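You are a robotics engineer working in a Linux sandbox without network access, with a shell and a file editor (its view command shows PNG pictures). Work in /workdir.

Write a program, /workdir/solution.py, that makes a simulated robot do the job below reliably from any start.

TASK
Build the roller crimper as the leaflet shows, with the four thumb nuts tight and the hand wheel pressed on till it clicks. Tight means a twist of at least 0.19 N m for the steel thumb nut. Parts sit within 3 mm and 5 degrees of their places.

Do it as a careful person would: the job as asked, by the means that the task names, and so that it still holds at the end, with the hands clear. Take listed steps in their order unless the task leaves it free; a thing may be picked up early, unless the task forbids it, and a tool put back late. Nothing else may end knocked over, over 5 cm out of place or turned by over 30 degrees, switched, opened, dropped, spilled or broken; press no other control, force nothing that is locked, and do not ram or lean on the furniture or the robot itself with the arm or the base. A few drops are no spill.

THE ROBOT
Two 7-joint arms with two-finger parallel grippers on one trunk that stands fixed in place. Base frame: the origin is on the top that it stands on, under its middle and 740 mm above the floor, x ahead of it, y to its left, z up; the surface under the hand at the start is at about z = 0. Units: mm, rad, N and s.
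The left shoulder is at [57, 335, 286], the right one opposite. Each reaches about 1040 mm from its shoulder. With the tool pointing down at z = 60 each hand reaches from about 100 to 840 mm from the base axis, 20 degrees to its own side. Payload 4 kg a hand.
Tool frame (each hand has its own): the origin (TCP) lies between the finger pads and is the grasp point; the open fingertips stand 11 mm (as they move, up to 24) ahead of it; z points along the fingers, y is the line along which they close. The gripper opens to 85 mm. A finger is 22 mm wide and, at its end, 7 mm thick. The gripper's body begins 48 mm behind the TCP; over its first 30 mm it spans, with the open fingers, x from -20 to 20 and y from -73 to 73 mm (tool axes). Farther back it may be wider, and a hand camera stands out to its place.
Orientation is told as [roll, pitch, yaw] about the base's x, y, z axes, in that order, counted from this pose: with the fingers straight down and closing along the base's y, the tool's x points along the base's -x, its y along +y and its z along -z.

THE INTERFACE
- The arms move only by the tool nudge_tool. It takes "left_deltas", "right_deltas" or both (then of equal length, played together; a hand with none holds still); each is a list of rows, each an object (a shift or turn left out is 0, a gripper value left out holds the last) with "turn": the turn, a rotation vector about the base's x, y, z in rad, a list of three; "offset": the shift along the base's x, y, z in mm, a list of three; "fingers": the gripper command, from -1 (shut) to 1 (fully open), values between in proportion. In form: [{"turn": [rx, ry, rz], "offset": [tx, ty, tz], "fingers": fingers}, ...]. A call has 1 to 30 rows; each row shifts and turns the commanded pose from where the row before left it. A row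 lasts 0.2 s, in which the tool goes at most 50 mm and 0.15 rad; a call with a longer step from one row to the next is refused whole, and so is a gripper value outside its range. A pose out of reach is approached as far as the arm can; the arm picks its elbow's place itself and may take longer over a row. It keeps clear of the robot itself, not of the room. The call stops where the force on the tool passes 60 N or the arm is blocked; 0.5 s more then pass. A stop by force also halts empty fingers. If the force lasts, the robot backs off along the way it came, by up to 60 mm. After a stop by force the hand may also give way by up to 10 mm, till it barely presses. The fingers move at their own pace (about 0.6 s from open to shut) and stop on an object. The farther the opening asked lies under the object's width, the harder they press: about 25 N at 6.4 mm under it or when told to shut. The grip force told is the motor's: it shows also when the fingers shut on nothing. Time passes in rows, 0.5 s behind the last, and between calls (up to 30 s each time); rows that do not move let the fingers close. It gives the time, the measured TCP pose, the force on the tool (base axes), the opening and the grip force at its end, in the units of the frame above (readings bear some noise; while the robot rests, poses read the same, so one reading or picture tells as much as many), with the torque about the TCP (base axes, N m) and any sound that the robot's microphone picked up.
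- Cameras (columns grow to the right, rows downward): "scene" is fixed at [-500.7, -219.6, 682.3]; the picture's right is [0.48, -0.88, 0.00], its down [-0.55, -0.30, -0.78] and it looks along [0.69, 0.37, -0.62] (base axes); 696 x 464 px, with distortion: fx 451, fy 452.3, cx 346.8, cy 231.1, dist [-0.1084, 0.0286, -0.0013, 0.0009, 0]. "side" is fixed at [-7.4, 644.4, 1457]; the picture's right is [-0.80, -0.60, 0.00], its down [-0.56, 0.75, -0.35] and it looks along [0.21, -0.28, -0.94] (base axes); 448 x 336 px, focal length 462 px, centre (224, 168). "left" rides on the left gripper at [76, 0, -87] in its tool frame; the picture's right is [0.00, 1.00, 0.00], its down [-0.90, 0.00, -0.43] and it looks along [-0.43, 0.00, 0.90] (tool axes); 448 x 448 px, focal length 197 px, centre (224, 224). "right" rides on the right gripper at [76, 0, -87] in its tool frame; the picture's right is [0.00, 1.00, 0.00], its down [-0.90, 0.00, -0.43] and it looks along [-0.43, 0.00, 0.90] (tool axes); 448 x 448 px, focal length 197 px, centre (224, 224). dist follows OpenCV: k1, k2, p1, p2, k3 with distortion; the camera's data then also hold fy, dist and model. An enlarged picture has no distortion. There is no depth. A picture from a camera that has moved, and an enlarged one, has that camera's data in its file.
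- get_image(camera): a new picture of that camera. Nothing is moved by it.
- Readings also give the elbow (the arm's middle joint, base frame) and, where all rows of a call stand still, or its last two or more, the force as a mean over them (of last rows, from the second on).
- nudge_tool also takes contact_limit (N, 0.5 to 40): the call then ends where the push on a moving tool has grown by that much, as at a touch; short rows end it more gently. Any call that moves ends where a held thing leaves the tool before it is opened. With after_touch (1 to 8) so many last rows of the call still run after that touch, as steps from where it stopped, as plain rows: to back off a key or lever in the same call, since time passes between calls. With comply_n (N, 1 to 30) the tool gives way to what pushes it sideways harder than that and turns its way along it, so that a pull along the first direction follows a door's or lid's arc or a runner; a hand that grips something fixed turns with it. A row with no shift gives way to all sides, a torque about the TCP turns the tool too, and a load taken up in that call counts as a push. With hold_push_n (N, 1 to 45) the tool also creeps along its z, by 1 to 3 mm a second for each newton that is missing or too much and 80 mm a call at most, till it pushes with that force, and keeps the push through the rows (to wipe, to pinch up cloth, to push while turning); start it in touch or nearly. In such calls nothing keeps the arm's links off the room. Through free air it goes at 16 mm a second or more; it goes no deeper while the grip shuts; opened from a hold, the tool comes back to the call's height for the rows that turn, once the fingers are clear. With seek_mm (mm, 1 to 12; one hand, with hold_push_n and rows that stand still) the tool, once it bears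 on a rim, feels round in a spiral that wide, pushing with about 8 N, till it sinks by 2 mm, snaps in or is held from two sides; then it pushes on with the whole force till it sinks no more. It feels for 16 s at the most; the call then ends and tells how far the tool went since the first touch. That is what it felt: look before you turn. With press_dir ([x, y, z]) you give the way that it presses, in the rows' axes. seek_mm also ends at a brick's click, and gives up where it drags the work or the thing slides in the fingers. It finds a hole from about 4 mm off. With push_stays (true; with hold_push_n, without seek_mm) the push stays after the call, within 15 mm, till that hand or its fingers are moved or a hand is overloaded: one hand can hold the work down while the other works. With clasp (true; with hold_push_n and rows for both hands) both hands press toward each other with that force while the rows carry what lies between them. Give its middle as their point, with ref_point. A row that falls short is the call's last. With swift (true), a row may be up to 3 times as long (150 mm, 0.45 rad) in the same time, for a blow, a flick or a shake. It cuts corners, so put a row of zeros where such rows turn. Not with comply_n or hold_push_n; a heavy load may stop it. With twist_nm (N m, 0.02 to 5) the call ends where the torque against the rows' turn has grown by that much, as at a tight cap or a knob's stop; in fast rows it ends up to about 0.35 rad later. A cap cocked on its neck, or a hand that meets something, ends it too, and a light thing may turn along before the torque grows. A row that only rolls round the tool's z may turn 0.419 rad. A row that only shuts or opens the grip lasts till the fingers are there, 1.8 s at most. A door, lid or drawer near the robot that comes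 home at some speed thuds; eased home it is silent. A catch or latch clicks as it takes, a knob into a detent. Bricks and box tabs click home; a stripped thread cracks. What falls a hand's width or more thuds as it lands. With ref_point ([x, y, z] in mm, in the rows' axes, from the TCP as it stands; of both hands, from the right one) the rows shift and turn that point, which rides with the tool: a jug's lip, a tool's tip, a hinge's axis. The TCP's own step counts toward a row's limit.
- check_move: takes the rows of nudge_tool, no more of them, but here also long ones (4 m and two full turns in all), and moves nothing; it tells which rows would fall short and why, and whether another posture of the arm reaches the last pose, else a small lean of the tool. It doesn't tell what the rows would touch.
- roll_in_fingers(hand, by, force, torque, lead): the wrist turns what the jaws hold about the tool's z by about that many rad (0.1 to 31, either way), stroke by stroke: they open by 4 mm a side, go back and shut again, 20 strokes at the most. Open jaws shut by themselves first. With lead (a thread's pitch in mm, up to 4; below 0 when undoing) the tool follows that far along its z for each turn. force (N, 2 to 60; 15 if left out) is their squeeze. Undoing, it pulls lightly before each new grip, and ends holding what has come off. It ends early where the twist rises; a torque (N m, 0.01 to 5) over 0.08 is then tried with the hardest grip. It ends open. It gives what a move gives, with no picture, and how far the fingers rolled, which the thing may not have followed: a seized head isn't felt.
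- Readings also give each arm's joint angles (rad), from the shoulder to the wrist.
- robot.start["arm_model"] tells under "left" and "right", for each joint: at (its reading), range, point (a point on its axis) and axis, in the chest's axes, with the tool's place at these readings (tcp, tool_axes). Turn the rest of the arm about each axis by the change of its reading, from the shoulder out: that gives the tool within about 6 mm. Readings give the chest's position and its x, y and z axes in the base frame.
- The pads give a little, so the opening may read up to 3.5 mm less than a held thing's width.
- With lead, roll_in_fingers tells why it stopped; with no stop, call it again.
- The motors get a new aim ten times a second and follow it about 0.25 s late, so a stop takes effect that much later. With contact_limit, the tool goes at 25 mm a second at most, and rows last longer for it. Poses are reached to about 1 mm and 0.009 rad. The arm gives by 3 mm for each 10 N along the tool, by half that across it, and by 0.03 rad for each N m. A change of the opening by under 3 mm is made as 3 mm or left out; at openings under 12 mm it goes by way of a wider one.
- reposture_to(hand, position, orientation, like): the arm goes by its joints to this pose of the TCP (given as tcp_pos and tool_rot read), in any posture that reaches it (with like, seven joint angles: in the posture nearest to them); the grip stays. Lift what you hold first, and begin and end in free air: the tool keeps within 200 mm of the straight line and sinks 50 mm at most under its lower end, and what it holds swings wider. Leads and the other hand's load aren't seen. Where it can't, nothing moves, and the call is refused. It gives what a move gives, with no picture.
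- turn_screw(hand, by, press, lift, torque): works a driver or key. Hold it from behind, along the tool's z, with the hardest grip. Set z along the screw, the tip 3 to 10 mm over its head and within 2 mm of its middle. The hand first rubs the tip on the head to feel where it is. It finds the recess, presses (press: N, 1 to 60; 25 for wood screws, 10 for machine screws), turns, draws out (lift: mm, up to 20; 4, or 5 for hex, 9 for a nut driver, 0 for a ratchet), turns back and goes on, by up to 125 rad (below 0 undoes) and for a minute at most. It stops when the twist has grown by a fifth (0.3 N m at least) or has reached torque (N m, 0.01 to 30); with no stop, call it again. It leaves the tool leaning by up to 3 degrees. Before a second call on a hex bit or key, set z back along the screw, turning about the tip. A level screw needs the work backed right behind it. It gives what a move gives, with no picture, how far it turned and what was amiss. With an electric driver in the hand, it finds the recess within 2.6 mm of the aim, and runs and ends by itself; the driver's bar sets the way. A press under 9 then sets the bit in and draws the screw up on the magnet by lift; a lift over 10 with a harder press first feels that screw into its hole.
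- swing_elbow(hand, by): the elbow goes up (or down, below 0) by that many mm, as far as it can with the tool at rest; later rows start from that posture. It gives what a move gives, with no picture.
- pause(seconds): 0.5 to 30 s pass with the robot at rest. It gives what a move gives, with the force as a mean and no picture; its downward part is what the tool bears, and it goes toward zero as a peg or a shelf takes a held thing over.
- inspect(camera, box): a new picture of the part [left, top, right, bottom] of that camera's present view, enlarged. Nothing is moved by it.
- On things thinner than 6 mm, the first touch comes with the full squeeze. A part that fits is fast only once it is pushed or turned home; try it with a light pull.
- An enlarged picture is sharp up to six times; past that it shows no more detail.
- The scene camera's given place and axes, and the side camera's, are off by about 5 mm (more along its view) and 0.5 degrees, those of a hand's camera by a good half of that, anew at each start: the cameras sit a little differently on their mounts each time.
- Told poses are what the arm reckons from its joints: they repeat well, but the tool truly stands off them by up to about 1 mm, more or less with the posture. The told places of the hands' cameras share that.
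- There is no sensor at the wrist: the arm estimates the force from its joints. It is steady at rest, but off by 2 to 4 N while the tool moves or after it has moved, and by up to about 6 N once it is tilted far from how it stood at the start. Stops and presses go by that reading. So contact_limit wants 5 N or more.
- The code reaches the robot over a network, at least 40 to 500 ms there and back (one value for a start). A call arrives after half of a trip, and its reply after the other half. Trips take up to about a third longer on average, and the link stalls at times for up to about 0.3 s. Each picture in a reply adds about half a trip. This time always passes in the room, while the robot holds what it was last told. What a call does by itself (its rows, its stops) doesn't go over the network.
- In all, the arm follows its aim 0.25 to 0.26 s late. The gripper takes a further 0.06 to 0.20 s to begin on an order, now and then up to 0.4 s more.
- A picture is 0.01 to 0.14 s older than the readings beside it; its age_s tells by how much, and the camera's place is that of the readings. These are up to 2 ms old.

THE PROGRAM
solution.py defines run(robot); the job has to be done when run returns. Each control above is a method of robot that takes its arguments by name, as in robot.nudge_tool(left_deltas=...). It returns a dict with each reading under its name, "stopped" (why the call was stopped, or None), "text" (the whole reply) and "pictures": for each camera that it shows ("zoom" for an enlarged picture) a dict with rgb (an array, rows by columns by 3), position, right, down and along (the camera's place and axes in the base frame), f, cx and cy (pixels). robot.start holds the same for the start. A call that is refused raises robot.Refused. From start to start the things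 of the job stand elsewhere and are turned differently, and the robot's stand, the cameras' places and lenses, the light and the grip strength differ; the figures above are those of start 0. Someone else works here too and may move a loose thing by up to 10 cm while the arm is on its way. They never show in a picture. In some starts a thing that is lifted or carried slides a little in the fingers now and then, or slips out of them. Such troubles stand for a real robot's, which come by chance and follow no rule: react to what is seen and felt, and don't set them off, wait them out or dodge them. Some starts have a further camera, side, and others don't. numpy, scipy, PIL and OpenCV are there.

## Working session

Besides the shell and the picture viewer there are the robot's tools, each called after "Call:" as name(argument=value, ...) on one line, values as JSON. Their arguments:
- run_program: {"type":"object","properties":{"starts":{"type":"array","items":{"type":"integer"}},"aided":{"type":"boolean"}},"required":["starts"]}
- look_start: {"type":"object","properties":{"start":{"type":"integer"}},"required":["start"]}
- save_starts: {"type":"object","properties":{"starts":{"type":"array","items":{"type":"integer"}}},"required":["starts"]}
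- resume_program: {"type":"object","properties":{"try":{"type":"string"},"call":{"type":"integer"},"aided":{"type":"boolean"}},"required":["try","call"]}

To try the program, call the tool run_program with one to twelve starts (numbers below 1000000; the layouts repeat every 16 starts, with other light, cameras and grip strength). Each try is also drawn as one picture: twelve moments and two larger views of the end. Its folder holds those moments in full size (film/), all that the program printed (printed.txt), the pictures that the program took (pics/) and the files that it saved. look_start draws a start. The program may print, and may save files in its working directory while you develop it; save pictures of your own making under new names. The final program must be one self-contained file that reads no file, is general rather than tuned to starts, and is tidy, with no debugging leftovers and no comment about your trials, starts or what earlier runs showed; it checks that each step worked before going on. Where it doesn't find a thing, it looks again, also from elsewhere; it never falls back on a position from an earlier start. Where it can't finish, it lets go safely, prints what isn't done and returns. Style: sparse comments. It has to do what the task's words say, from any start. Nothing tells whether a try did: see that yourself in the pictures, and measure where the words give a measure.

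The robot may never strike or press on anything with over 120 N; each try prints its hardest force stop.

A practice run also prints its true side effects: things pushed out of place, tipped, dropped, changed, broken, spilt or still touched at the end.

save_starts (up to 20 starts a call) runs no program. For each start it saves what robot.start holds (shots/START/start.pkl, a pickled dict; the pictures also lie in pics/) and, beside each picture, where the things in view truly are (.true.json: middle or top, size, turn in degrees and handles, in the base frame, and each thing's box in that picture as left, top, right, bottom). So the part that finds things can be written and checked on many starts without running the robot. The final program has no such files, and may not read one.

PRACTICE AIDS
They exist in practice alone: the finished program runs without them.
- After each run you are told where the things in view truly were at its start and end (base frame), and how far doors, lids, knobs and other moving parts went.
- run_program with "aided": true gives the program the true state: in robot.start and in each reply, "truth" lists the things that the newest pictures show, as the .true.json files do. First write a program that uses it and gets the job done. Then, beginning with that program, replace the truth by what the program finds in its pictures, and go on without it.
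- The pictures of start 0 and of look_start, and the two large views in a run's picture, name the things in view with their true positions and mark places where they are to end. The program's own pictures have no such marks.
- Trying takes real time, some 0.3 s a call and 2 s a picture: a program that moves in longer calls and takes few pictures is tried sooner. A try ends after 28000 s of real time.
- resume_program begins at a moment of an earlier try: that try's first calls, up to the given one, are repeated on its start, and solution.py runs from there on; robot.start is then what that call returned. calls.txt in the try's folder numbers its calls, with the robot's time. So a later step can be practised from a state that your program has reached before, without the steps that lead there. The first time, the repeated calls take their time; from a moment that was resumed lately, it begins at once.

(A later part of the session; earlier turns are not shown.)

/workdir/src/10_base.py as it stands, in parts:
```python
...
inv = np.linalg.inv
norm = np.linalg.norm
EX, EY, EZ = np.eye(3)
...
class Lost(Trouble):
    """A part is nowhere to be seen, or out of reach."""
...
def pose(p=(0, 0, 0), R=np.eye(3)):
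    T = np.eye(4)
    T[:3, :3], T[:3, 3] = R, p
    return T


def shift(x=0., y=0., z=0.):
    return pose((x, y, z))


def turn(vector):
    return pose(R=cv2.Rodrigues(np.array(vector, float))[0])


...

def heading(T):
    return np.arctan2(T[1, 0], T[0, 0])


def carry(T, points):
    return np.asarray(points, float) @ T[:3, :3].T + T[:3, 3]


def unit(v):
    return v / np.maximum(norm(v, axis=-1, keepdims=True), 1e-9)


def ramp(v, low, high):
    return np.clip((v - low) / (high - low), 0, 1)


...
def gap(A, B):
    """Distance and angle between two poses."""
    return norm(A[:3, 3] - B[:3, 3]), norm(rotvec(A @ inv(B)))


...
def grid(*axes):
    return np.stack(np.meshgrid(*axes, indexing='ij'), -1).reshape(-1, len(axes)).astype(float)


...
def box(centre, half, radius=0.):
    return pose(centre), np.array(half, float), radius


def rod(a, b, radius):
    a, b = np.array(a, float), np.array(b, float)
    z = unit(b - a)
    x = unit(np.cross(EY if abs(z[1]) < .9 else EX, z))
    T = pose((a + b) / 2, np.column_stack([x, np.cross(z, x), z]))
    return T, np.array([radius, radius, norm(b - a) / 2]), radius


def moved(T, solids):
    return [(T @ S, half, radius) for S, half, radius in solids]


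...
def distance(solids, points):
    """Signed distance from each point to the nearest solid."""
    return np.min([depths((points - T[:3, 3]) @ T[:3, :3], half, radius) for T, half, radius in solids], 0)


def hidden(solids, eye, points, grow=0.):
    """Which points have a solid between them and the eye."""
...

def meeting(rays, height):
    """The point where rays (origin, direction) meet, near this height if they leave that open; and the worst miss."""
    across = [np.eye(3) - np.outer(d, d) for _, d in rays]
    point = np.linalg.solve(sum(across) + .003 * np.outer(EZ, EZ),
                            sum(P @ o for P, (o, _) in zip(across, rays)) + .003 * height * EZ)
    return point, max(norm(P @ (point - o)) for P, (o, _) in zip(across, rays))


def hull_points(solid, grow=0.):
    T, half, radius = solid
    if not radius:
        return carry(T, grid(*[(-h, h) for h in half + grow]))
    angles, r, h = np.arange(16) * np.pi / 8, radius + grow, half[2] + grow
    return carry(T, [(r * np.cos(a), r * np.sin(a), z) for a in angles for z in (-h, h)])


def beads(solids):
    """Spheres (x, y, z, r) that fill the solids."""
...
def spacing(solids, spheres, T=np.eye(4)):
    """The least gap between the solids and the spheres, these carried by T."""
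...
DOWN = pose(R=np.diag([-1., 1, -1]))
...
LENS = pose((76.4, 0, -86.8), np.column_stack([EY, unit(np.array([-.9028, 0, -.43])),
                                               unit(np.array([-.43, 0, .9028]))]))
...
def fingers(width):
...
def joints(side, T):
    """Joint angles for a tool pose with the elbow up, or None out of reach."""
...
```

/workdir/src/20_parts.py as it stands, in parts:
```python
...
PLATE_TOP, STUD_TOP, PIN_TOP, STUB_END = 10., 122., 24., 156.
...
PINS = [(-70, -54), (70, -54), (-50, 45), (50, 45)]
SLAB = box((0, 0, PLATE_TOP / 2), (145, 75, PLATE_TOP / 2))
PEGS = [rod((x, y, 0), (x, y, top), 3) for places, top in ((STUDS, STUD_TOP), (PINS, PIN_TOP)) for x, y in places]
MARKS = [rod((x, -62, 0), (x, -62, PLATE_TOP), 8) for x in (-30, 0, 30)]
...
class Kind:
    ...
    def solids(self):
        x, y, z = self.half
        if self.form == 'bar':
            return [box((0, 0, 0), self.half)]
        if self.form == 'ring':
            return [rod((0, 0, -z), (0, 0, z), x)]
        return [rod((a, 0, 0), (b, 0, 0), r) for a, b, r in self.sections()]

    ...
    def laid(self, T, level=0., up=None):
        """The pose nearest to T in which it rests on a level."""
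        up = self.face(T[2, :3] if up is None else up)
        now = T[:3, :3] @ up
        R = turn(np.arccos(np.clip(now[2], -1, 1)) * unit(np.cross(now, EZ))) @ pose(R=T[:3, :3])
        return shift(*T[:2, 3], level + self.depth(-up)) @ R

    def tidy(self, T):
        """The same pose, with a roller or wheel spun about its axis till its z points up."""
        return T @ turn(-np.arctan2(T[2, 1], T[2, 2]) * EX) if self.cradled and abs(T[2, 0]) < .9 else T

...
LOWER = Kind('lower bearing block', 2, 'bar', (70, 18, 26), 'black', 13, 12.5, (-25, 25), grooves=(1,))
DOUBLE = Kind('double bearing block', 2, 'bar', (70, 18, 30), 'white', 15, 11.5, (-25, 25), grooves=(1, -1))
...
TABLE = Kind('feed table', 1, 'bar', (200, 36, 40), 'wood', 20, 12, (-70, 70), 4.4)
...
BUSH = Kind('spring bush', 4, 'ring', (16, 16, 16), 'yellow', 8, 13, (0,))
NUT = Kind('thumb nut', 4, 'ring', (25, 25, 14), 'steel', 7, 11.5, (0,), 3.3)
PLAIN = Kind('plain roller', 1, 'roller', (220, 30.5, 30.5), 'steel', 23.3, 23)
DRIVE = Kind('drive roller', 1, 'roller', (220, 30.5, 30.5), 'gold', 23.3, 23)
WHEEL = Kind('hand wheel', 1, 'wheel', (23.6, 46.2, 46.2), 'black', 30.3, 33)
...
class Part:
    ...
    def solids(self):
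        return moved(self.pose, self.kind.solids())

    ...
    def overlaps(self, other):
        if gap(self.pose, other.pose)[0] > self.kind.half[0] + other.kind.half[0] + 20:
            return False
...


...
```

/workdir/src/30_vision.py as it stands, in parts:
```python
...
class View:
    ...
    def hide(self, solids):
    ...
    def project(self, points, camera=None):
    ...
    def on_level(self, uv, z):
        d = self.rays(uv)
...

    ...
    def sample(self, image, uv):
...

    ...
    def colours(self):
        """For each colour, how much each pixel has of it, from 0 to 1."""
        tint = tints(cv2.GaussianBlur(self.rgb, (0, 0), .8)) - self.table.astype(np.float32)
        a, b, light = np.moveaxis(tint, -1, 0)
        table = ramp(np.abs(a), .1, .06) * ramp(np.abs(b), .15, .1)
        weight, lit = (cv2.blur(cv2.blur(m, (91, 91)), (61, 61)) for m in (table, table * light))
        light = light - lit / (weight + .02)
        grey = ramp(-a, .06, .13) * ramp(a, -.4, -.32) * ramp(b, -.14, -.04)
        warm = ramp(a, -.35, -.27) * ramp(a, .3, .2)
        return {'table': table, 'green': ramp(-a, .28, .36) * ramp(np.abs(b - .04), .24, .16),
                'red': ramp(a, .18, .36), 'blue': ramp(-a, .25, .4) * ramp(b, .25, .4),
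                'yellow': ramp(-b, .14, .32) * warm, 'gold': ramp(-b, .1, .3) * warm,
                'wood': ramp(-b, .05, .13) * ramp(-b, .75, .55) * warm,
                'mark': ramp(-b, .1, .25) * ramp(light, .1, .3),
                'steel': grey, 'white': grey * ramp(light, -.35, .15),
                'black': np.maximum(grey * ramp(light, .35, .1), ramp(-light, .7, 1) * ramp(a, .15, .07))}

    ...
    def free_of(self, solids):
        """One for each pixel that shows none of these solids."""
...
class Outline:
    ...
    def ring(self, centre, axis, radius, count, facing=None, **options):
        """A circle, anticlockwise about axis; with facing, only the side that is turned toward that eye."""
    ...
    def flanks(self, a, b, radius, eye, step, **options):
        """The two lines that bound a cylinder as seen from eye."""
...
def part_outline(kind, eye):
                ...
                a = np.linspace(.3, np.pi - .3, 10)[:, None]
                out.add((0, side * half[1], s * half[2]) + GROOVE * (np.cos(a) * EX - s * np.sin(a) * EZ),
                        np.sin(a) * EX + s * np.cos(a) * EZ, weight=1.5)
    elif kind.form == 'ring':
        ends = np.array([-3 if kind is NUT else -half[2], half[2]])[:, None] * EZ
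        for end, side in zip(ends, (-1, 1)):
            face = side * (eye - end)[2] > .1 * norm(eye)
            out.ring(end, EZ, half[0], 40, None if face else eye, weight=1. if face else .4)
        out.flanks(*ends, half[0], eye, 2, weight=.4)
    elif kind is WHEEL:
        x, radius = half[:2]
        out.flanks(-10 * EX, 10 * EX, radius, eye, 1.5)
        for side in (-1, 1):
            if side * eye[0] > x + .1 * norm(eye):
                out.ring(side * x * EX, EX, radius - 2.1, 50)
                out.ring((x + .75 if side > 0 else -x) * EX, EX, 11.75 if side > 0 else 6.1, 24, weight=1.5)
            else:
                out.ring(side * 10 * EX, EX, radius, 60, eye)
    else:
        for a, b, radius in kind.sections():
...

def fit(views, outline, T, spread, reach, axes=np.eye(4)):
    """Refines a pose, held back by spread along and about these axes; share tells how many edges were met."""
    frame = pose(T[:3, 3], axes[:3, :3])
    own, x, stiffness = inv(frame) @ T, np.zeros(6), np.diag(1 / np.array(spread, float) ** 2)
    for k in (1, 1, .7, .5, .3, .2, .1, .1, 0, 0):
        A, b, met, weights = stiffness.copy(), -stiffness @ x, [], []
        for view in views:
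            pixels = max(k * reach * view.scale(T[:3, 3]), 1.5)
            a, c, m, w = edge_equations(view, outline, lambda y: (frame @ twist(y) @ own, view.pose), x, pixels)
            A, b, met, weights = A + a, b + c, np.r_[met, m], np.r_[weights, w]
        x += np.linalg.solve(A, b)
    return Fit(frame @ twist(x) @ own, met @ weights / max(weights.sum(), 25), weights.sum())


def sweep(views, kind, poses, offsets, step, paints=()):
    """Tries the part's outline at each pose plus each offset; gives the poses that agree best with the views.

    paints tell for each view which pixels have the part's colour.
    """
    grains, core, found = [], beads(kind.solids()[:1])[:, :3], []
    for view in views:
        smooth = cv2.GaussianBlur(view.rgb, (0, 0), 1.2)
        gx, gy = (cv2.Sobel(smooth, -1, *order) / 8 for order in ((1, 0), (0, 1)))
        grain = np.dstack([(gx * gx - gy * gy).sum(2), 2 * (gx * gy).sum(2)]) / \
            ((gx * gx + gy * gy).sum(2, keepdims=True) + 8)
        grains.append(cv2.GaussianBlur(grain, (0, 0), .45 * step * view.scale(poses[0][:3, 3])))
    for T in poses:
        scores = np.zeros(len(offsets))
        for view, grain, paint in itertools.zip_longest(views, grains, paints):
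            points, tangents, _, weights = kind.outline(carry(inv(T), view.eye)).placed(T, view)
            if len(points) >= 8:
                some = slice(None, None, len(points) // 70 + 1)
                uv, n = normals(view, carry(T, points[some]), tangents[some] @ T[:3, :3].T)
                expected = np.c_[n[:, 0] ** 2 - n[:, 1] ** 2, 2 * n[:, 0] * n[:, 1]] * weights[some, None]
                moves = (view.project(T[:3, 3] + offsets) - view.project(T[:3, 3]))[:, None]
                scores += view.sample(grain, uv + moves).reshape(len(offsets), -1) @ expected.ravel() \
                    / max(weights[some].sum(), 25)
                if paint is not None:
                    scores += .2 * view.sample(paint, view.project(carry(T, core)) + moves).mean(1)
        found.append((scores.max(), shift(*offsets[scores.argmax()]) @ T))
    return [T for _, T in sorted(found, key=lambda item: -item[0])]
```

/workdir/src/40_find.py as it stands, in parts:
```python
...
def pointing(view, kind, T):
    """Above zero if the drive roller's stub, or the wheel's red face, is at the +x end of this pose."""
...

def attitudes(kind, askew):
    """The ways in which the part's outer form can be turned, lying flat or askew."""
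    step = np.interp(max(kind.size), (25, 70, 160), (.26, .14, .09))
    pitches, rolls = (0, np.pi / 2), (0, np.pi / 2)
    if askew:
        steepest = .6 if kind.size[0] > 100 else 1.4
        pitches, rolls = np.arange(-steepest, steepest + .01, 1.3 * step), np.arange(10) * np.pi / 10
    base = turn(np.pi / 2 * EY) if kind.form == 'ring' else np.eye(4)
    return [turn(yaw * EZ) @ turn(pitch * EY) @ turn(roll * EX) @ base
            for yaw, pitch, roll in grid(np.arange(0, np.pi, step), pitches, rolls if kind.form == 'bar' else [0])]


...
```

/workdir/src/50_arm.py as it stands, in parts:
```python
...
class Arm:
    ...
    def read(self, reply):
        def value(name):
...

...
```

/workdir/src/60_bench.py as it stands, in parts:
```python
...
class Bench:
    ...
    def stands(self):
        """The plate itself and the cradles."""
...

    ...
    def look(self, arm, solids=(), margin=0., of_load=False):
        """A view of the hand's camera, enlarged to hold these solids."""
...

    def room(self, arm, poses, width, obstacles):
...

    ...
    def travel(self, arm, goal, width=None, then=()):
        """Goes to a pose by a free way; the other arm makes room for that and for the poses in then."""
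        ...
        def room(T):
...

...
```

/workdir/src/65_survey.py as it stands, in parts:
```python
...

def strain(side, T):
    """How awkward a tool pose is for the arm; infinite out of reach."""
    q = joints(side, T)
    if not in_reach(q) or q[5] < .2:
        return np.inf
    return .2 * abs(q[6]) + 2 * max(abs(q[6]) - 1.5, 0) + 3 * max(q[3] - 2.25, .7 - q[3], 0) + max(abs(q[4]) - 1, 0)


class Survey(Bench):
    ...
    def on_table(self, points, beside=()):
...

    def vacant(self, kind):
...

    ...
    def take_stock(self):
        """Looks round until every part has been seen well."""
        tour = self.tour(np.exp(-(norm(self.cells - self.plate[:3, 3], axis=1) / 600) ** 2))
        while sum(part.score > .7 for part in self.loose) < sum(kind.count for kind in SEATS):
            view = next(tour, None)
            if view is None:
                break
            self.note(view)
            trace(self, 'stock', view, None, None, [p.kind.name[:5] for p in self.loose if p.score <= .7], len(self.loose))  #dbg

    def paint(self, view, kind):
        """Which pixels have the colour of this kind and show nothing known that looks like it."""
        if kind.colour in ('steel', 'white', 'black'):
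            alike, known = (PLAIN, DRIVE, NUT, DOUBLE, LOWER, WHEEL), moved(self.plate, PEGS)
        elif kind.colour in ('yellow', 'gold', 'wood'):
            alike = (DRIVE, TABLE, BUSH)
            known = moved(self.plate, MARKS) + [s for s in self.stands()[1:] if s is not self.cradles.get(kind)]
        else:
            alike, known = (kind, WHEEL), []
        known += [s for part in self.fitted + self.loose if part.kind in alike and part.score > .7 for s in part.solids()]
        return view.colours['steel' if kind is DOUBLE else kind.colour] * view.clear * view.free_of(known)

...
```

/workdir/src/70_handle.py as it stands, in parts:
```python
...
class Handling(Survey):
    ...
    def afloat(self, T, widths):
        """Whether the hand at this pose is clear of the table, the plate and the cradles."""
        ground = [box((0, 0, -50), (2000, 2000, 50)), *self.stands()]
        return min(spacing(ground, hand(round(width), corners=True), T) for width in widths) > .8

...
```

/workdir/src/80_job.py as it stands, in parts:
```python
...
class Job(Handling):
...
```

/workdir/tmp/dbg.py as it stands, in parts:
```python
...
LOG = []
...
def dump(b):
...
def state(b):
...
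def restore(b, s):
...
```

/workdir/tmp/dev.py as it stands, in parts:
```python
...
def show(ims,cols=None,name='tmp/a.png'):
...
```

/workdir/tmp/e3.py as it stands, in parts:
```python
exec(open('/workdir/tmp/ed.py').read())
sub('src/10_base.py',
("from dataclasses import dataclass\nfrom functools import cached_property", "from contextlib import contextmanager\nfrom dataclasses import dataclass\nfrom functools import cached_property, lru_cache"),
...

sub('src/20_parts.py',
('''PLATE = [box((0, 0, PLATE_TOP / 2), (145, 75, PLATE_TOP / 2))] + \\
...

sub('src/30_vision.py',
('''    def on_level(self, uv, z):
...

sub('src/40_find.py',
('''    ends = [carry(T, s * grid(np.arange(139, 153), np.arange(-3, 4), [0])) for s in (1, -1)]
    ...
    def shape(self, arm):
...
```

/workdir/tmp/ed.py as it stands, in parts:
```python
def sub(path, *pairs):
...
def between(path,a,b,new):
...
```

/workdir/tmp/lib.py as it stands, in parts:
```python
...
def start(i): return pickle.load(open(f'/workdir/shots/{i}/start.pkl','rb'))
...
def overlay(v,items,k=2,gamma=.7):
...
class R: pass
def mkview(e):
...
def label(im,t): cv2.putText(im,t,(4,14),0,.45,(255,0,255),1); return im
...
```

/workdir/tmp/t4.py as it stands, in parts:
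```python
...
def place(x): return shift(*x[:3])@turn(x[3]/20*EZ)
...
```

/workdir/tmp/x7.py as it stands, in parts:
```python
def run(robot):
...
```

View /workdir/tmp/a.png

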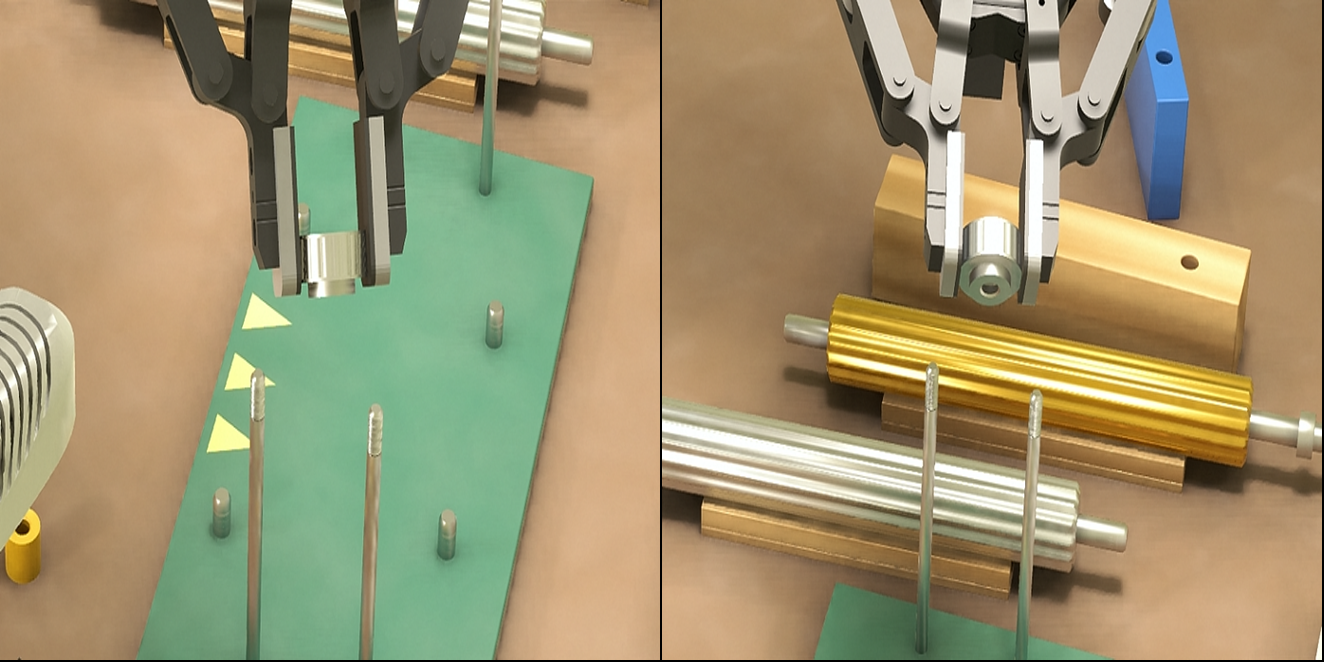

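```bash
cd /workdir; cp -r src tmp/src_v2; cat > tmp/e1.py <<'EOF'
exec(open('/workdir/tmp/ed.py').read())
sub('src/30_vision.py',
("""        grey = ramp(-a, .06, .13) * ramp(a, -.4, -.32) * ramp(b, -.14, -.04)
""", """        green = ramp(-a - b, .15, .25) * ramp(-a, .2, .28) * ramp(b, -.22, -.12)
        grey = ramp(-a, .06, .13) * ramp(a, -.4, -.32) * ramp(np.abs(b - .14), .28, .18) * (1 - green)
"""),
("""        return {'table': table, 'green': ramp(-a, .28, .36) * ramp(np.abs(b - .04), .24, .16),
                'red': ramp(a, .18, .36), 'blue': ramp(-a, .25, .4) * ramp(b, .25, .4),
""", """        dark = ramp(-light, .7, 1) * ramp(np.abs(a + .1), .25, .17) * (1 - green)
        return {'table': table, 'green': green, 'red': ramp(a, .18, .36), 'blue': ramp(-a, .25, .4) * ramp(b, .25, .4),
"""),
("""np.maximum(grey * ramp(light, .35, .1), ramp(-light, .7, 1) * ramp(a, .15, .07))}""", """np.maximum(grey * ramp(light, .35, .1), dark)}"""),
("""        out.flanks(*ends, half[0], eye, 2, weight=.4)
""", """        out.flanks(*ends, half[0], eye, 2, weight=.4)
        if kind is NUT and eye[2] < -half[2]:
            out.ring(-half[2] * EZ, EZ, 7.8, 26)
"""),
("""def sweep(views, kind, poses, offsets, step, paints=()):
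    \"\"\"Tries the part's outline at each pose plus each offset; gives the poses that agree best with the views.

    paints tell for each view which pixels have the part's colour.
    \"\"\"
    grains, core, found = [], beads(kind.solids()[:1])[:, :3], []
""", """def sweep(views, kind, poses, offsets, step):
    \"\"\"Tries the part's outline at each pose plus each offset; gives the poses that agree best with the views.\"\"\"
    grains, found = [], []
"""),
("for view, grain, paint in itertools.zip_longest(views, grains, paints):", "for view, grain in zip(views, grains):"),
("""                if paint is not None:
                    scores += .2 * view.sample(paint, view.project(carry(T, core)) + moves).mean(1)
""", ""))
between('src/10_base.py', 'def meeting(', 'def hull_points', '''def at_height(ray, z):
    """Where a line of sight (origin, direction) is at this height."""
    origin, way = ray
    return origin + np.multiply.outer((z - origin[2]) / way[2], way)


''')
between('src/10_base.py', 'def heading(', 'def carry', '')
between('src/40_find.py', 'def attitudes(', None, '''class Carving:
    """For the space round a point: how far the views agree that a part's colour is there (1) or nothing is (-1)."""

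    def __init__(self, views, evidence, kind, point, ground):
        self.cell = np.interp(kind.size[0], (16, 70, 220), (1, 2, 3))
        across = np.arange(-1, 1, self.cell / (20 + kind.size[0])) * (20 + kind.size[0])
        axes = point[0] + across, point[1] + across, np.arange(-2 * self.cell, 165, self.cell)
        self.points = grid(*axes)
        values = np.mean([view.sample(cv2.GaussianBlur(image, (0, 0), .5 * self.cell * view.scale(point)),
                                      view.project(self.points)) for view, image in zip(views, evidence)], 0)
        likely = np.flatnonzero(values > -.5)
        values[likely[distance(ground, self.points[likely]) < -1]] = -1
        self.values = values.reshape([len(axis) for axis in axes])
        frame, half, radius = kind.solids()[0]
        body = grid(*[np.linspace(1 - h, h - 1, 9 if h > 30 else 4) for h in half])
        if radius:
            body[:, :2] *= (np.abs(body[:, :2]).max(1) / norm(body[:, :2], axis=1))[:, None]
        self.body = carry(frame, body)

    def fill(self, poses):
        """How well the part's body agrees with the carving at each pose."""
        points = self.body @ np.swapaxes(poses[..., :3, :3], -1, -2) + poses[..., None, :3, 3]
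        cells = np.moveaxis(np.round((points - self.points[0]) / self.cell).astype(int), -1, 0)
        return self.values.flat[np.ravel_multi_index(cells, self.values.shape, 'clip')].mean(-1)

    def search(self):
        """Poses with a good fill, the best first, climbed to from random ones."""
        dice, length = np.random.default_rng(0), norm(self.body, axis=1).max()
        weights = np.exp(10. * self.values.ravel())
        poses = np.tile(np.eye(4), (9000, 1, 1))
        poses[:, :3, 3] = self.points[dice.choice(len(weights), len(poses), p=weights / weights.sum())]
        angles = dice.uniform(-np.pi, np.pi, (len(poses), 3))
        angles[:, 1] *= dice.choice((0, .1, .5), len(poses))
        poses[:, :3, :3] = Rotation.from_euler('xyz', angles).as_matrix()
        poses = poses[np.argsort(-self.fill(poses))[:120]]
        for step in np.geomspace(.2 * length, .2 * self.cell, 30):
            spins = dice.normal(0, [.25, .7 * step / length, .7 * step / length], (20, len(poses), 3))
            trials = np.tile(poses, (len(spins) + 1, 1, 1, 1))
            trials[1:, :, :3, :3] @= Rotation.from_rotvec(spins.reshape(-1, 3)).as_matrix().reshape(*spins.shape, 3)
            trials[1:, :, :3, 3] += dice.normal(0, step, spins.shape) * dice.random(spins.shape) ** 2
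            poses = trials[self.fill(trials).argmax(0), np.arange(len(poses))]
        kept = []
        for T in poses[np.argsort(-self.fill(poses))]:
            if all(gap(T, S)[0] > 4 + .15 * length or (length > 35 and abs(T[:3, 0] @ S[:3, 0]) < .98) for S in kept):
                kept.append(T)
        return kept


def attitudes(kind, T):
    """The poses that a carving may not tell from T."""
    if kind.form == 'bar':
        return [T @ turn(roll * EX) for roll in np.arange(12) * np.pi / 6]
    if kind.form == 'roller':
        return [T, T @ turn(np.pi * EZ)]
    return [pose(T[:3, 3]) @ turn(yaw * EZ) @ turn(pitch * EY) @ turn(np.pi / 2 * np.cross(kind.axis, EZ))
            for pitch in np.linspace(0, np.pi, 13)
            for yaw in np.linspace(0, 2 * np.pi, int(24 * np.sin(pitch)) + 1, endpoint=False)]


def locate(views, evidence, kind, point, ground, source):
    """The part of this kind that the views show near a point; ground is what it may lie on.

    A part that looks the same either way up is taken to have tipped away from the point source.
    """
    def judged(T, askew):
        spread = [3, 3, 3, .1, .1, .1] if askew else [3, 3, .01, 1e-4, 1e-4, .1]
        T = fit(views, kind.outline, T, spread, 1.2).pose
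        fits = [fit([view], kind.outline, T, [.5] * 3 + [.003] * 3, .5, rounds=2) for view in views]
        share = sum(f.share * f.weight for f in fits) / max(sum(f.weight for f in fits), 1)
        loose = ramp(spacing(ground, beads(moved(T, kind.solids()))), 5, 25)
        part = Part(kind, kind.tidy(T), .6 * share + .4 * carving.fill(T) - .15 * loose - .05 * askew, askew)
        part.info = share, carving.fill(T)  #dbg
        return part

    def merit(part):
        return part.score + .02 * part.pose[2, 2] + .01 * part.pose[:3, 2] @ unit((part.pose[:3, 3] - source) * [1, 1, 0])

    carving, found = Carving(views, evidence, kind, point, ground), []
    offsets = grid(*[np.arange(-3, 3.1, 1 if kind.form == 'ring' else 1.5)] * 3)
    levels = (0, PLATE_TOP, kind.rest - kind.half[2]) if kind.cradled else (0, PLATE_TOP)
    for rough in carving.search()[:4]:
        for T in sweep(views, kind, attitudes(kind, rough), offsets, 1.5)[:3]:
            found.append(judged(T, True))
            for level in levels:
                flat = kind.laid(found[-1].pose if found[-1].askew else T, level)
                if gap(flat, T)[0] < 3 + kind.half[2] / 2 and gap(flat, T)[1] < .1 + 6 / kind.size[0]:
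                    found.append(judged(flat, False))
    best = max(found, key=merit)
    return max((judged(best.pose @ turn(np.pi * v), best.askew) for v in (0 * EX, EX, EY, EZ)), key=merit)
''')
sub('src/30_vision.py',
("def fit(views, outline, T, spread, reach, axes=np.eye(4)):", "def fit(views, outline, T, spread, reach, axes=np.eye(4), rounds=10):"),
("for k in (1, 1, .7, .5, .3, .2, .1, .1, 0, 0):", "for k in (1, 1, .7, .5, .3, .2, .1, .1, 0, 0)[-rounds:]:"))
between('src/65_survey.py', '    def paint(', None, '''    def evidence(self, view, kind):
        """One for pixels that have this kind's colour and no known look-alike, minus one for the bare ground."""
        if kind.colour in ('steel', 'white', 'black'):
            alike, known = (PLAIN, DRIVE, NUT, DOUBLE, LOWER, WHEEL), moved(self.plate, PEGS)
        elif kind.colour in ('yellow', 'gold', 'wood'):
            alike = (DRIVE, TABLE, BUSH)
            known = moved(self.plate, MARKS) + [s for s in self.stands()[1:] if s is not self.cradles.get(kind)]
        else:
            alike, known = (kind, WHEEL), []
        parts = [part for part in self.fitted + self.loose if part.score > SURE]
        known += [solid for part in parts if part.kind in alike for solid in part.solids()]
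        paint = view.colours['steel' if kind is DOUBLE else kind.colour] * view.free_of(known)
        bare = np.maximum(view.colours['table'], view.colours['green'])
        bare *= view.free_of([solid for part in parts for solid in part.solids()])
        return (paint - bare * (1 - paint)) * view.clear

    def patches(self, view, kind):
        """Lines of sight to the patches of colour that could be a stray part of this kind."""
        scale = view.scale(view.on_level(view.size[None] / 2, 0)[0])
        small, wide = (np.ones((int(mm * scale) + 2 | 1,) * 2, np.uint8) for mm in (1.5, .1 * kind.size[0]))
        mask = (self.evidence(view, kind) > .5).astype(np.uint8)
        mask = cv2.morphologyEx(cv2.morphologyEx(mask, cv2.MORPH_OPEN, small), cv2.MORPH_CLOSE, wide)
        stats, middles = (a[1:] for a in cv2.connectedComponentsWithStats(mask)[2:])
        points, rays = view.on_level(middles, kind.rest), []
        for (_, _, w, h, area), point, ray, on in zip(stats, points, view.rays(middles), self.on_table(points)):
            scale = view.scale(point)
            if on and area > max(.15 * kind.size[0] * min(kind.size) * scale ** 2, 10) and \\
                    max(w, h) / scale < 2 * norm(kind.size) + 60:
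                rays.append((view.eye, ray))
        return rays

    def vantages(self, kind, point):
        """An arm and up to three poses from which its camera sees what lies round a point from different sides."""
        scenery, choices = self.scenery(), []
        blind = [solid for solid in scenery if distance([solid], point[None])[0] > 3]
        core = point + grid((-8, 8), (-8, 8), [8])
        rim = hull_points(rod(point, point + EZ, 20 + .6 * kind.size[0]))[::2]
        sights = unit(np.array([(0, -.35, 1), (0, -.8, 1), (.5, -.2, 1), (-.5, -.2, 1), (0, 0, 1)]))
        for arm in self.arms:
            options, chosen, total = [], [], 0
            for azimuth, tilt, sight, more in itertools.product(np.arange(12) * np.pi / 6, (0, .35, -.35), sights, (0, 80)):
                back = carry(LENS, (225 + .4 * kind.size[0] + more) * sight)
                T = shift(*point) @ turn(azimuth * EZ) @ DOWN @ turn(tilt * EY) @ shift(*-back)
                cost, eye = strain(arm.side, T) + 3 * abs(tilt) + more / 80, (T @ LENS)[:3, 3]
                if cost < np.inf and T[2, 3] > 100 and self.room(arm, [T], 85, scenery) > 28:
                    local = carry(inv(T @ LENS), rim)
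                    lost = hidden(moved(T, fingers(85)), eye, rim) | (np.abs(local[:, :2]).max(1) > 1.1 * local[:, 2])
                    options.append((cost + 10 * hidden(blind, eye, core).mean() + 10 * lost.mean(), T, unit(eye - point)))
            for _ in range(12):
                if options and len(chosen) < 3:
                    costs = [cost + sum(.4 * gap(T, S)[1] + 14 * max(.75 - norm(way - other), 0) for S, other in chosen)
                             for cost, T, way in options]
                    _, T, way = options.pop(int(np.argmin(costs)))
                    if self.way(arm, T, alone=True):
                        chosen, total = chosen + [(T, way)], total + min(costs) - 30
            choices.append((total + norm(arm.pose[:3, 3] - point) / 300, arm, [T for T, _ in chosen]))
        _, arm, poses = min(choices, key=lambda choice: choice[0])
        return arm, sorted(poses, key=lambda T: abs(joints(arm.side, T)[6] - arm.q[6]))

    def examine(self, kind, ray, height, source):
        """Looks from several sides at what lies on a line of sight; gives the part that fits it best, or None."""
        points, views = at_height(ray, np.arange(3., 140, 2)), []
        belief = -.004 * np.abs(points[:, 2] - height)
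        arm, poses = self.vantages(kind, at_height(ray, height))
        for T in poses:
            self.travel(arm, T, 85)
            view = self.look(arm)
            belief += view.sample(cv2.GaussianBlur(self.evidence(view, kind), (0, 0), 3), view.project(points))
            point = points[belief.argmax()]
            trace(self, 'wide', view, None, None, point, belief.max())  #dbg
            if views and belief.max() < -.3:
                return None
            if kind.size[0] < 100:
                view = self.look(arm, [rod(point - 15 * EZ, point + 15 * EZ, 22 + .8 * kind.size[0])])
            views.append(view)
        if len(views) < 2:
            return None
        snapshot(self, kind, views, point, source)  #dbg
        return self.identify(kind, views, point, source)

    def identify(self, kind, views, point, source):
        evidence = [self.evidence(view, kind) for view in views]
        for view in views:
            view.hide(self.built())
        ground = [TABLETOP, *moved(self.plate, [SLAB])] + [solid for part in self.fitted for solid in part.solids()]
        part = locate(views, evidence, kind, point, ground, source)
        if kind in (WHEEL, DRIVE) and sum(pointing(view, kind, part.pose) for view in views) < 0:
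            part.pose = part.pose @ turn(np.pi * EZ)
        for view in views:  #dbg
            trace(self, 'examine', view, kind, part.pose, part.score, part.info, part.pose[:3, 3], part.pose[2, :3], 'askew' * part.askew)  #dbg
        return part

    def suspects(self, kind, place):
        """Lines of sight along which a stray part may lie, each with its likely height."""
        def overviews():
            yield self.look(min(self.arms, key=lambda arm: norm(arm.pose[:3, 3] - place)))
            yield from itertools.islice(tour, 3)
            yield self.view('scene', self.robot.get_image(camera='scene')['pictures']['scene'])
            yield from tour

        def remoteness(ray):
            return norm((at_height(ray, kind.rest) - place)[:2])

        for seat in self.vacant(kind):
            point = carry(self.plate, seat[:3, 3])
            if norm((point - place)[:2]) < 20 and place[2] > point[2] - 5:
                yield (point, EZ), point[2]
        tour, far = self.tour(.02 + np.exp(-(norm((self.cells - place)[:, :2], axis=1) / 150) ** 2)), []
        for i, view in enumerate(overviews()):
            far += self.patches(view, kind)
            trace(self, 'overview', view, None, None, [at_height(ray, kind.rest)[:2].round().tolist() for ray in far])  #dbg
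            near = sorted((ray for ray in far if remoteness(ray) < 150 * (i + 1)), key=remoteness)
            far = [ray for ray in far if remoteness(ray) >= 150 * (i + 1)]
            yield from ((ray, kind.rest) for ray in near)

    def hunt(self, kind, place):
        """Finds a stray part however it lies, looking first round the place where it was last."""
        found, tried = [], []
        for ray, height in self.suspects(kind, place):
            point = at_height(ray, height)
            if sum(norm(point - other) < 20 + .2 * kind.size[0] for other in tried) < 2:
                tried.append(point)
                part = self.examine(kind, ray, height, place)
                if part and part.score > .4 and (part.score < SURE or norm((part.pose[:3, 3] - point)[:2]) > 70):
                    part = self.examine(kind, (part.pose[:3, 3], EZ), part.pose[2, 3], place) or part
                found += filter(None, [part])
                if len(tried) > 11 or any(part.score > SURE for part in found):
                    break
        best = max(found, key=lambda part: part.score, default=None)
        if not best or best.score < .35:
            raise Lost(f'the {kind.name} is not found')
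        best.score = 1. if best.score > SURE else .5
        self.loose = [part for part in self.loose
                      if not (part.overlaps(best) and (part.kind is kind or part.score < SURE))] + [best]
''')
sub('src/65_survey.py', ("part.score > .7 for part in self.loose) <", "part.score > SURE for part in self.loose) <"), ("p.score <= .7]", "p.score <= SURE]"),
("def strain(side, T):", "SURE = .6\n\n\ndef strain(side, T):"))
sub('src/20_parts.py', ("SLAB = box(", "TABLETOP = box((0, 0, -50), (2000, 2000, 50))\nSLAB = box("))
sub('src/70_handle.py', ("ground = [box((0, 0, -50), (2000, 2000, 50)), *self.stands()]", "ground = [TABLETOP, *self.stands()]"))
EOF
python3 tmp/e1.py; cat >> tmp/dbg.py <<'EOF'
CASES = []
def snapshot(b, kind, views, point, source):
    CASES.append(dict(kind=kind.name, state=state(b), point=point, source=source, truth=getattr(b.robot, 'truth', None), at=len(LOG),
        views=[dict(png=cv2.imencode('.png', v.rgb.astype(np.uint8))[1].tobytes(), told=v.told, pose=v.pose, f=v.f, centre=v.centre, bulge=v.bulge, size=v.size, table=v.table, blind=list(v.blind)) for v in views]))
    pickle.dump(CASES, open('cases.pkl', 'wb'))
EOF
cat > tmp/mkcases.py <<'EOF'
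# cases from the two-view logs
exec(open('/workdir/tmp/lib.py').read())
import re
for r in sorted(glob.glob('/workdir/runs/026_*')):
    L=pickle.load(open(r+'/log.pkl','rb')); S=pickle.load(open(r+'/states.pkl','rb')); cur=None; idx=[]; cases=[]
    for line in open(r+'/log.txt'):
        m=re.match(r'## .* call (\d+)',line)
        if m: cur=int(m[1])
        m=re.match(r'\s+examine (\d+)',line)
        if m:
            idx.append(int(m[1]))
            if len(idx)==2:
                e=L[idx[0]]; st=S[cur]; n=len(PEGS)+sum(len(KN[t[0]].solids()) for t in st['fitted'])
                vs=[]
                for i in idx:
                    v=dict(L[i]['view'],png=L[L[i]['src']]['png'])
                    built=[s[0] for s in moved(st['plate'],PEGS)]+[s[0] for t in st['fitted'] for s in moved(t[1],KN[t[0]].solids())]
                    v['blind']=[s for s in v['blind'] if not any(np.allclose(s[0],B) for B in built)]; vs.append(v)
                cases.append(dict(kind=e['kind'],state=st,point=e['point'],source=e['source'],truth=None,at=idx[0],views=vs,old=(e['info'][0],e['T'])))
                idx=[]
    pickle.dump(cases,open(r+'/cases.pkl','wb')); print(r,len(cases))
EOF
python3 tmp/mkcases.py
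cat > tmp/t11.py <<'EOF'
# usage: t11.py run[:i,j,..] ...   re-runs identify on saved cases; pictures in tmp/a.png
exec(open('/workdir/tmp/lib.py').read()); exec(open('/workdir/tmp/dbg.py').read())
def trace(*a): pass
def load(c):
    r=R(); r.start=start(2); b=Job(r); restore(b,c['state'])
    vs=[mkview(dict(v,blind=list(v['blind']),rgb=cv2.imdecode(np.frombuffer(v['png'],np.uint8),1))) for v in c['views']]
    return b,vs
if __name__=='__main__':
  ims=[]; W=int(os.environ.get('W',220))
  for a in sys.argv[1:]:
    r,_,sel=a.partition(':'); C=pickle.load(open(f'/workdir/runs/{r}/cases.pkl','rb'))
    for i in (map(int,sel.split(',')) if sel else range(len(C))):
        c=C[i]; b,vs=load(c); k=KN[c['kind']]; t=time.time(); ev=[b.evidence(v,k) for v in vs]
        p=b.identify(k,vs,c['point'],c['source'])
        tr=[np.array(x['centre'],float) for x in (c['truth'] or []) if k.name in x['name']]
        err=min((p.pose[:3,3]-x for x in tr),key=norm).round(1) if tr else ''
        print(r,i,k.name[:8],'%.2f'%p.score,np.round(p.info,2),p.pose[:3,3].round(1),p.pose[2,:3].round(2),'askew'*p.askew,err,('old %.2f'%c['old'][0],c['old'][1][:3,3].round()) if 'old' in c else '','%.0fs'%(time.time()-t),flush=True)
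        for v,e in zip(vs,ev):
            im=overlay(v,[(k.outline,p.pose,(0,255,0))],W/v.size[0],.85); e=cv2.resize(e,im.shape[1::-1])
            cv2.drawContours(im,cv2.findContours((e>.5).astype(np.uint8),cv2.RETR_LIST,cv2.CHAIN_APPROX_NONE)[0],-1,(255,0,255),1)
            ims.append(label(im,f'{r[-2:]}:{i} {p.score:.2f}'))
  show(ims[:60],1340//W)
EOF
sed -i '1s/^/import os\n/' tmp/t11.py; python3 tmp/t11.py 026_start1 026_start2
```

```text
/workdir/runs/026_start1 19
/workdir/runs/026_start2 15
/workdir/runs/026_start4 40
/workdir/runs/026_start5 58
/workdir/runs/026_start7 1
/workdir/runs/026_start9 40
026_start1 0 plain ro 0.70 [0.77 0.71] [366.6 373.3  15.5] [-0.02  0.    1.  ] askew  ('old 0.65', array([368., 366.,  33.])) 2s
026_start1 1 plain ro 0.68 [0.74 0.71] [366.7 373.5  15.5] [-0.02 -0.    1.  ] askew  ('old 0.55', array([378., 376.,  43.])) 2s
026_start1 2 plain ro 0.68 [0.71 0.76] [366.2 373.6  15.1] [ 0.02 -0.    1.  ] askew  ('old 0.64', array([367., 375.,  32.])) 2s
026_start1 3 plain ro 0.71 [0.8  0.69] [366.5 374.3  14.2] [ 0. -0.  1.] askew  ('old 0.66', array([367., 373.,  37.])) 2s
026_start1 4 plain ro 0.65 [0.73 0.66] [366.4 373.8  15.1] [ 0.02 -0.    1.  ] askew  ('old 0.70', array([367., 367.,  30.])) 2s
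026_start1 5 plain ro 0.62 [0.79 0.5 ] [366.2 374.9  12.9] [-0.04 -0.    1.  ] askew  ('old 0.65', array([367., 366.,  34.])) 2s
026_start1 6 plain ro 0.68 [0.69 0.67] [340.4 373.8  15.2] [-0.  0.  1.]   ('old 0.65', array([367., 373.,  29.])) 2s
026_start1 7 plain ro 0.66 [0.76 0.65] [366.5 372.7  15.6] [0.02 0.   1.  ] askew  ('old 0.60', array([361., 372.,  37.])) 2s
026_start1 8 plain ro 0.69 [0.75 0.72] [366.6 372.5  15.4] [-0.02  0.    1.  ] askew  ('old 0.63', array([367., 365.,  33.])) 2s
026_start1 9 plain ro 0.65 [0.75 0.62] [366.6 372.8  15.1] [-0.03 -0.    1.  ] askew  ('old 0.69', array([367., 365.,  33.])) 2s
026_start1 10 plain ro 0.64 [0.76 0.57] [366.8 374.2  11.3] [-0.03  0.    1.  ] askew  ('old 0.62', array([422., 367.,  32.])) 2s
026_start1 11 plain ro 0.67 [0.73 0.71] [366.5 367.7  15. ] [-0.01  0.    1.  ] askew  ('old 0.62', array([417., 361.,  28.])) 2s
026_start1 12 plain ro 0.66 [0.76 0.64] [366.6 367.6  15.1] [-0.01 -0.    1.  ] askew  ('old 0.61', array([420., 360.,  36.])) 2s
026_start1 13 plain ro 0.67 [0.75 0.68] [366.4 367.4  14.9] [ 0.01 -0.    1.  ] askew  ('old 0.66', array([367., 360.,  32.])) 2s
026_start1 14 plain ro 0.72 [0.75 0.79] [366.9 367.1  14.6] [-0. -0.  1.] askew  ('old 0.64', array([390., 363.,  39.])) 2s
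026_start1 15 plain ro 0.67 [0.69 0.77] [366.5 366.   13.3] [ 0.01 -0.    1.  ] askew  ('old 0.64', array([367., 367.,  31.])) 2s
026_start1 16 plain ro 0.62 [0.67 0.66] [387.  379.4  14.8] [-0.01 -0.    1.  ] askew  ('old 0.57', array([417., 399.,  50.])) 2s
026_start1 17 plain ro 0.65 [0.65 0.77] [367.1 381.   13.2] [ 0.01 -0.    1.  ] askew  ('old 0.53', array([356., 303., 118.])) 2s
026_start1 18 plain ro 0.67 [0.7  0.76] [366.5 378.7  15.4] [-0.02  0.    1.  ] askew  ('old 0.62', array([387., 374.,  48.])) 1s
026_start2 0 plain ro 0.74 [0.83 0.73] [365.9 150.5  34.5] [-0.01  0.    1.  ] askew  ('old 0.86', array([366., 151.,  34.])) 2s
026_start2 1 double b 0.64 [0.65 0.74] [460.7 -20.1   9.8] [-0.    0.99 -0.12] askew  ('old 0.94', array([460., -20.,   9.])) 1s
026_start2 2 drive ro 0.54 [0.81 0.27] [371.7 345.   12.5] [-0.02  0.    1.  ] askew  ('old 0.57', array([420., 346.,  13.])) 2s
026_start2 3 drive ro 0.46 [0.68 0.26] [451.2 339.4  14.7] [0.03 0.   1.  ] askew  ('old 0.43', array([371., 515.,  42.])) 2s
026_start2 4 drive ro 0.46 [0.69 0.24] [421.9 341.6  15.6] [-0.02  0.    1.  ] askew  ('old 0.44', array([373., 510.,  23.])) 2s
026_start2 5 drive ro 0.46 [0.78 0.1 ] [371.3 346.9   8.5] [0.01 0.   1.  ] askew  ('old 0.64', array([411., 345.,  10.])) 2s
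026_start2 6 drive ro 0.64 [0.67 0.72] [120.4 513.8  13.6] [ 0.01 -0.    1.  ] askew  ('old 0.63', array([118., 520.,   9.])) 2s
026_start2 7 drive ro 0.63 [0.75 0.56] [118.7 541.3  14.2] [0.01 0.   1.  ] askew  ('old 0.73', array([116., 541.,   7.])) 2s
026_start2 8 drive ro 0.74 [0.84 0.7 ] [144.1 163.1  15. ] [0.01 0.   1.  ] askew  ('old 0.76', array([141., 162.,   7.])) 2s
026_start2 9 drive ro 0.74 [0.79 0.79] [141.6 173.1  13.1] [-0. -0.  1.] askew  ('old 0.71', array([138., 173.,   9.])) 2s
026_start2 10 drive ro 0.68 [0.74 0.71] [140.2 170.7  12.7] [-0.01 -0.    1.  ] askew  ('old 0.71', array([138., 171.,   8.])) 2s
026_start2 11 drive ro 0.77 [0.77 0.76] [141.4 170.6  15.2] [-0.  0.  1.]   ('old 0.72', array([138., 170.,   9.])) 3s
026_start2 12 drive ro 0.71 [0.76 0.77] [141.4 171.3  13.4] [ 0. -0.  1.] askew  ('old 0.69', array([137., 171.,   7.])) 2s
026_start2 13 drive ro 0.70 [0.77 0.72] [142.5 172.6  12.7] [ 0. -0.  1.] askew  ('old 0.69', array([141., 173.,  15.])) 2s
026_start2 14 spring b 0.88 [0.89 0.99] [307.6  33.9  17.4] [-1. -0. -0.] askew  ('old 0.87', array([307.,  34.,  18.])) 1s
```

```bash
cd /workdir; cat > tmp/t12.py <<'EOF'
import sys
src=open('/workdir/tmp/t11.py').read()
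src=src.replace("def trace(*a): pass","""def trace(*a): pass
exec(open('/workdir/src/40_find.py').read().replace("        return part\\n","        print('    %.2f'%part.score,np.round(part.info,2),T[:3,3].round(1),part.pose[2,:3].round(2),part.pose[:3,0].round(2),'askew'*askew)\\n        return part\\n").replace("[:4]:\\n","[:4]:\\n        print('  rough',rough[:3,3].round(1),rough[:3,0].round(2),rough[2,:3].round(2),carving.fill(rough).round(2))\\n"))""")
exec(src)
EOF
W=440 python3 tmp/t12.py 026_start2:1,9
```

```text
  rough [458.8 -20.   15.1] [-0.12  0.99  0.02] [0.02 0.2  0.98] 0.91
    0.57 [0.56 0.72] [459.  -20.5  10.8] [ 0.01 -0.98  0.2 ] [-0.11  0.99  0.01] askew
    0.57 [0.56 0.72] [459.  -20.5  10.8] [ 0.01  0.98 -0.2 ] [-0.11  0.99  0.01] askew
    0.59 [0.59 0.73] [461.3 -20.   11.2] [-0.    0.98  0.22] [-0.08  1.   -0.  ] askew
  rough [460.9 -17.4  23.3] [ 0.06 -0.96 -0.26] [-0.26  0.24 -0.94] 0.84
    0.46 [0.45 0.6 ] [461.8 -20.6  20. ] [-0.26  0.91  0.32] [ 0.05 -0.96 -0.26] askew
    0.46 [0.45 0.6 ] [461.8 -20.6  20. ] [-0.26 -0.91 -0.32] [ 0.05 -0.96 -0.26] askew
    0.40 [0.34 0.6 ] [462.1 -18.8  20.2] [-0.27 -0.94  0.2 ] [ 0.05 -0.96 -0.27] askew
  rough [463.2 -21.8  28.2] [-0.02  0.68  0.73] [0.73 0.09 0.67] 0.8
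    0.32 [0.28 0.5 ] [460.7 -25.1  26.6] [ 0.71  0.7  -0.04] [-0.02  0.7   0.71] askew
    0.32 [0.3  0.48] [460.4 -24.9  24.6] [ 0.71 -0.69  0.11] [-0.    0.7   0.71] askew
    0.37 [0.23 0.72] [464.8 -19.9  32.8] [ 0.73 -0.07 -0.68] [-0.03  0.68  0.73] askew
  rough [463.3 -24.2  32.9] [0.12 0.54 0.84] [0.84 0.22 0.5 ] 0.77
    0.34 [0.3  0.52] [465.7 -24.5  34.7] [ 0.83  0.34 -0.44] [0.14 0.54 0.83] askew
    0.33 [0.19 0.66] [461.7 -25.5  31.5] [ 0.83  0.07 -0.55] [0.12 0.54 0.83] askew
    0.33 [0.19 0.66] [461.7 -25.5  31.5] [ 0.83 -0.07  0.55] [0.12 0.54 0.83] askew
    0.64 [0.65 0.74] [460.7 -20.1   9.8] [0.   0.99 0.12] [-0.07  1.    0.  ] askew
    0.64 [0.65 0.74] [460.7 -20.1   9.8] [ 0.   -0.99 -0.12] [-0.07  1.    0.  ] askew
    0.64 [0.65 0.74] [460.7 -20.1   9.8] [-0.    0.99 -0.12] [ 0.07 -1.   -0.  ] askew
    0.64 [0.65 0.74] [460.7 -20.1   9.8] [-0.   -0.99  0.12] [ 0.07 -1.   -0.  ] askew
026_start2 1 double b 0.64 [0.65 0.74] [460.7 -20.1   9.8] [-0.    0.99 -0.12] askew  ('old 0.94', array([460., -20.,   9.])) 2s
  rough [140.5 175.2  13.2] [ 0.  1. -0.] [-0.   -0.22  0.97] 0.83
    0.74 [0.78 0.8 ] [141.5 173.1  13.4] [ 0. -0.  1.] [-0. -1.  0.] askew
    0.71 [0.72 0.8 ] [141.1 172.8  14.5] [-0.01 -0.    1.  ] [ 0.01  1.   -0.01] askew
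  rough [141.  149.7  14.6] [-0.01 -1.   -0.  ] [-0.    0.51  0.86] 0.67
    0.60 [0.64 0.67] [141.1 152.1  15.4] [-0.01 -0.    1.  ] [ 0.    1.   -0.01] askew
    0.51 [0.49 0.67] [141.1 148.9  15.5] [0. 0. 1.] [-0. -1.  0.] askew
  rough [140.7 196.9  14.4] [ 0.   -1.    0.01] [ 0.01  1.   -0.04] 0.67
    0.47 [0.46 0.61] [141.6 197.5  16.2] [-0.02  0.    1.  ] [-0.01  1.   -0.02] askew
    0.53 [0.56 0.62] [141.7 194.   16.4] [0.01 0.   1.  ] [ 0.01 -1.    0.01] askew
  rough [140.3 217.9  13.8] [-0.  1. -0.] [-0.   -1.   -0.08] 0.49
    0.38 [0.43 0.44] [141.1 217.2  16.4] [-0.01 -0.    1.  ] [-0.02  1.   -0.01] askew
    0.45 [0.55 0.44] [141.3 217.5  15.9] [ 0.01 -0.    1.  ] [ 0.02 -1.    0.01] askew
    0.74 [0.79 0.79] [141.6 173.1  13.1] [-0. -0.  1.] [-0. -1. -0.] askew
    0.74 [0.79 0.79] [141.6 173.1  13.1] [-0. -0.  1.] [-0. -1. -0.] askew
    0.70 [0.71 0.8 ] [141.5 172.7  13.5] [-0.  0.  1.] [ 0.  1. -0.] askew
    0.70 [0.71 0.8 ] [141.5 172.7  13.5] [-0.  0.  1.] [ 0.  1. -0.] askew
026_start2 9 drive ro 0.74 [0.79 0.79] [141.6 173.1  13.1] [-0. -0.  1.] askew  ('old 0.71', array([138., 173.,   9.])) 2s
```

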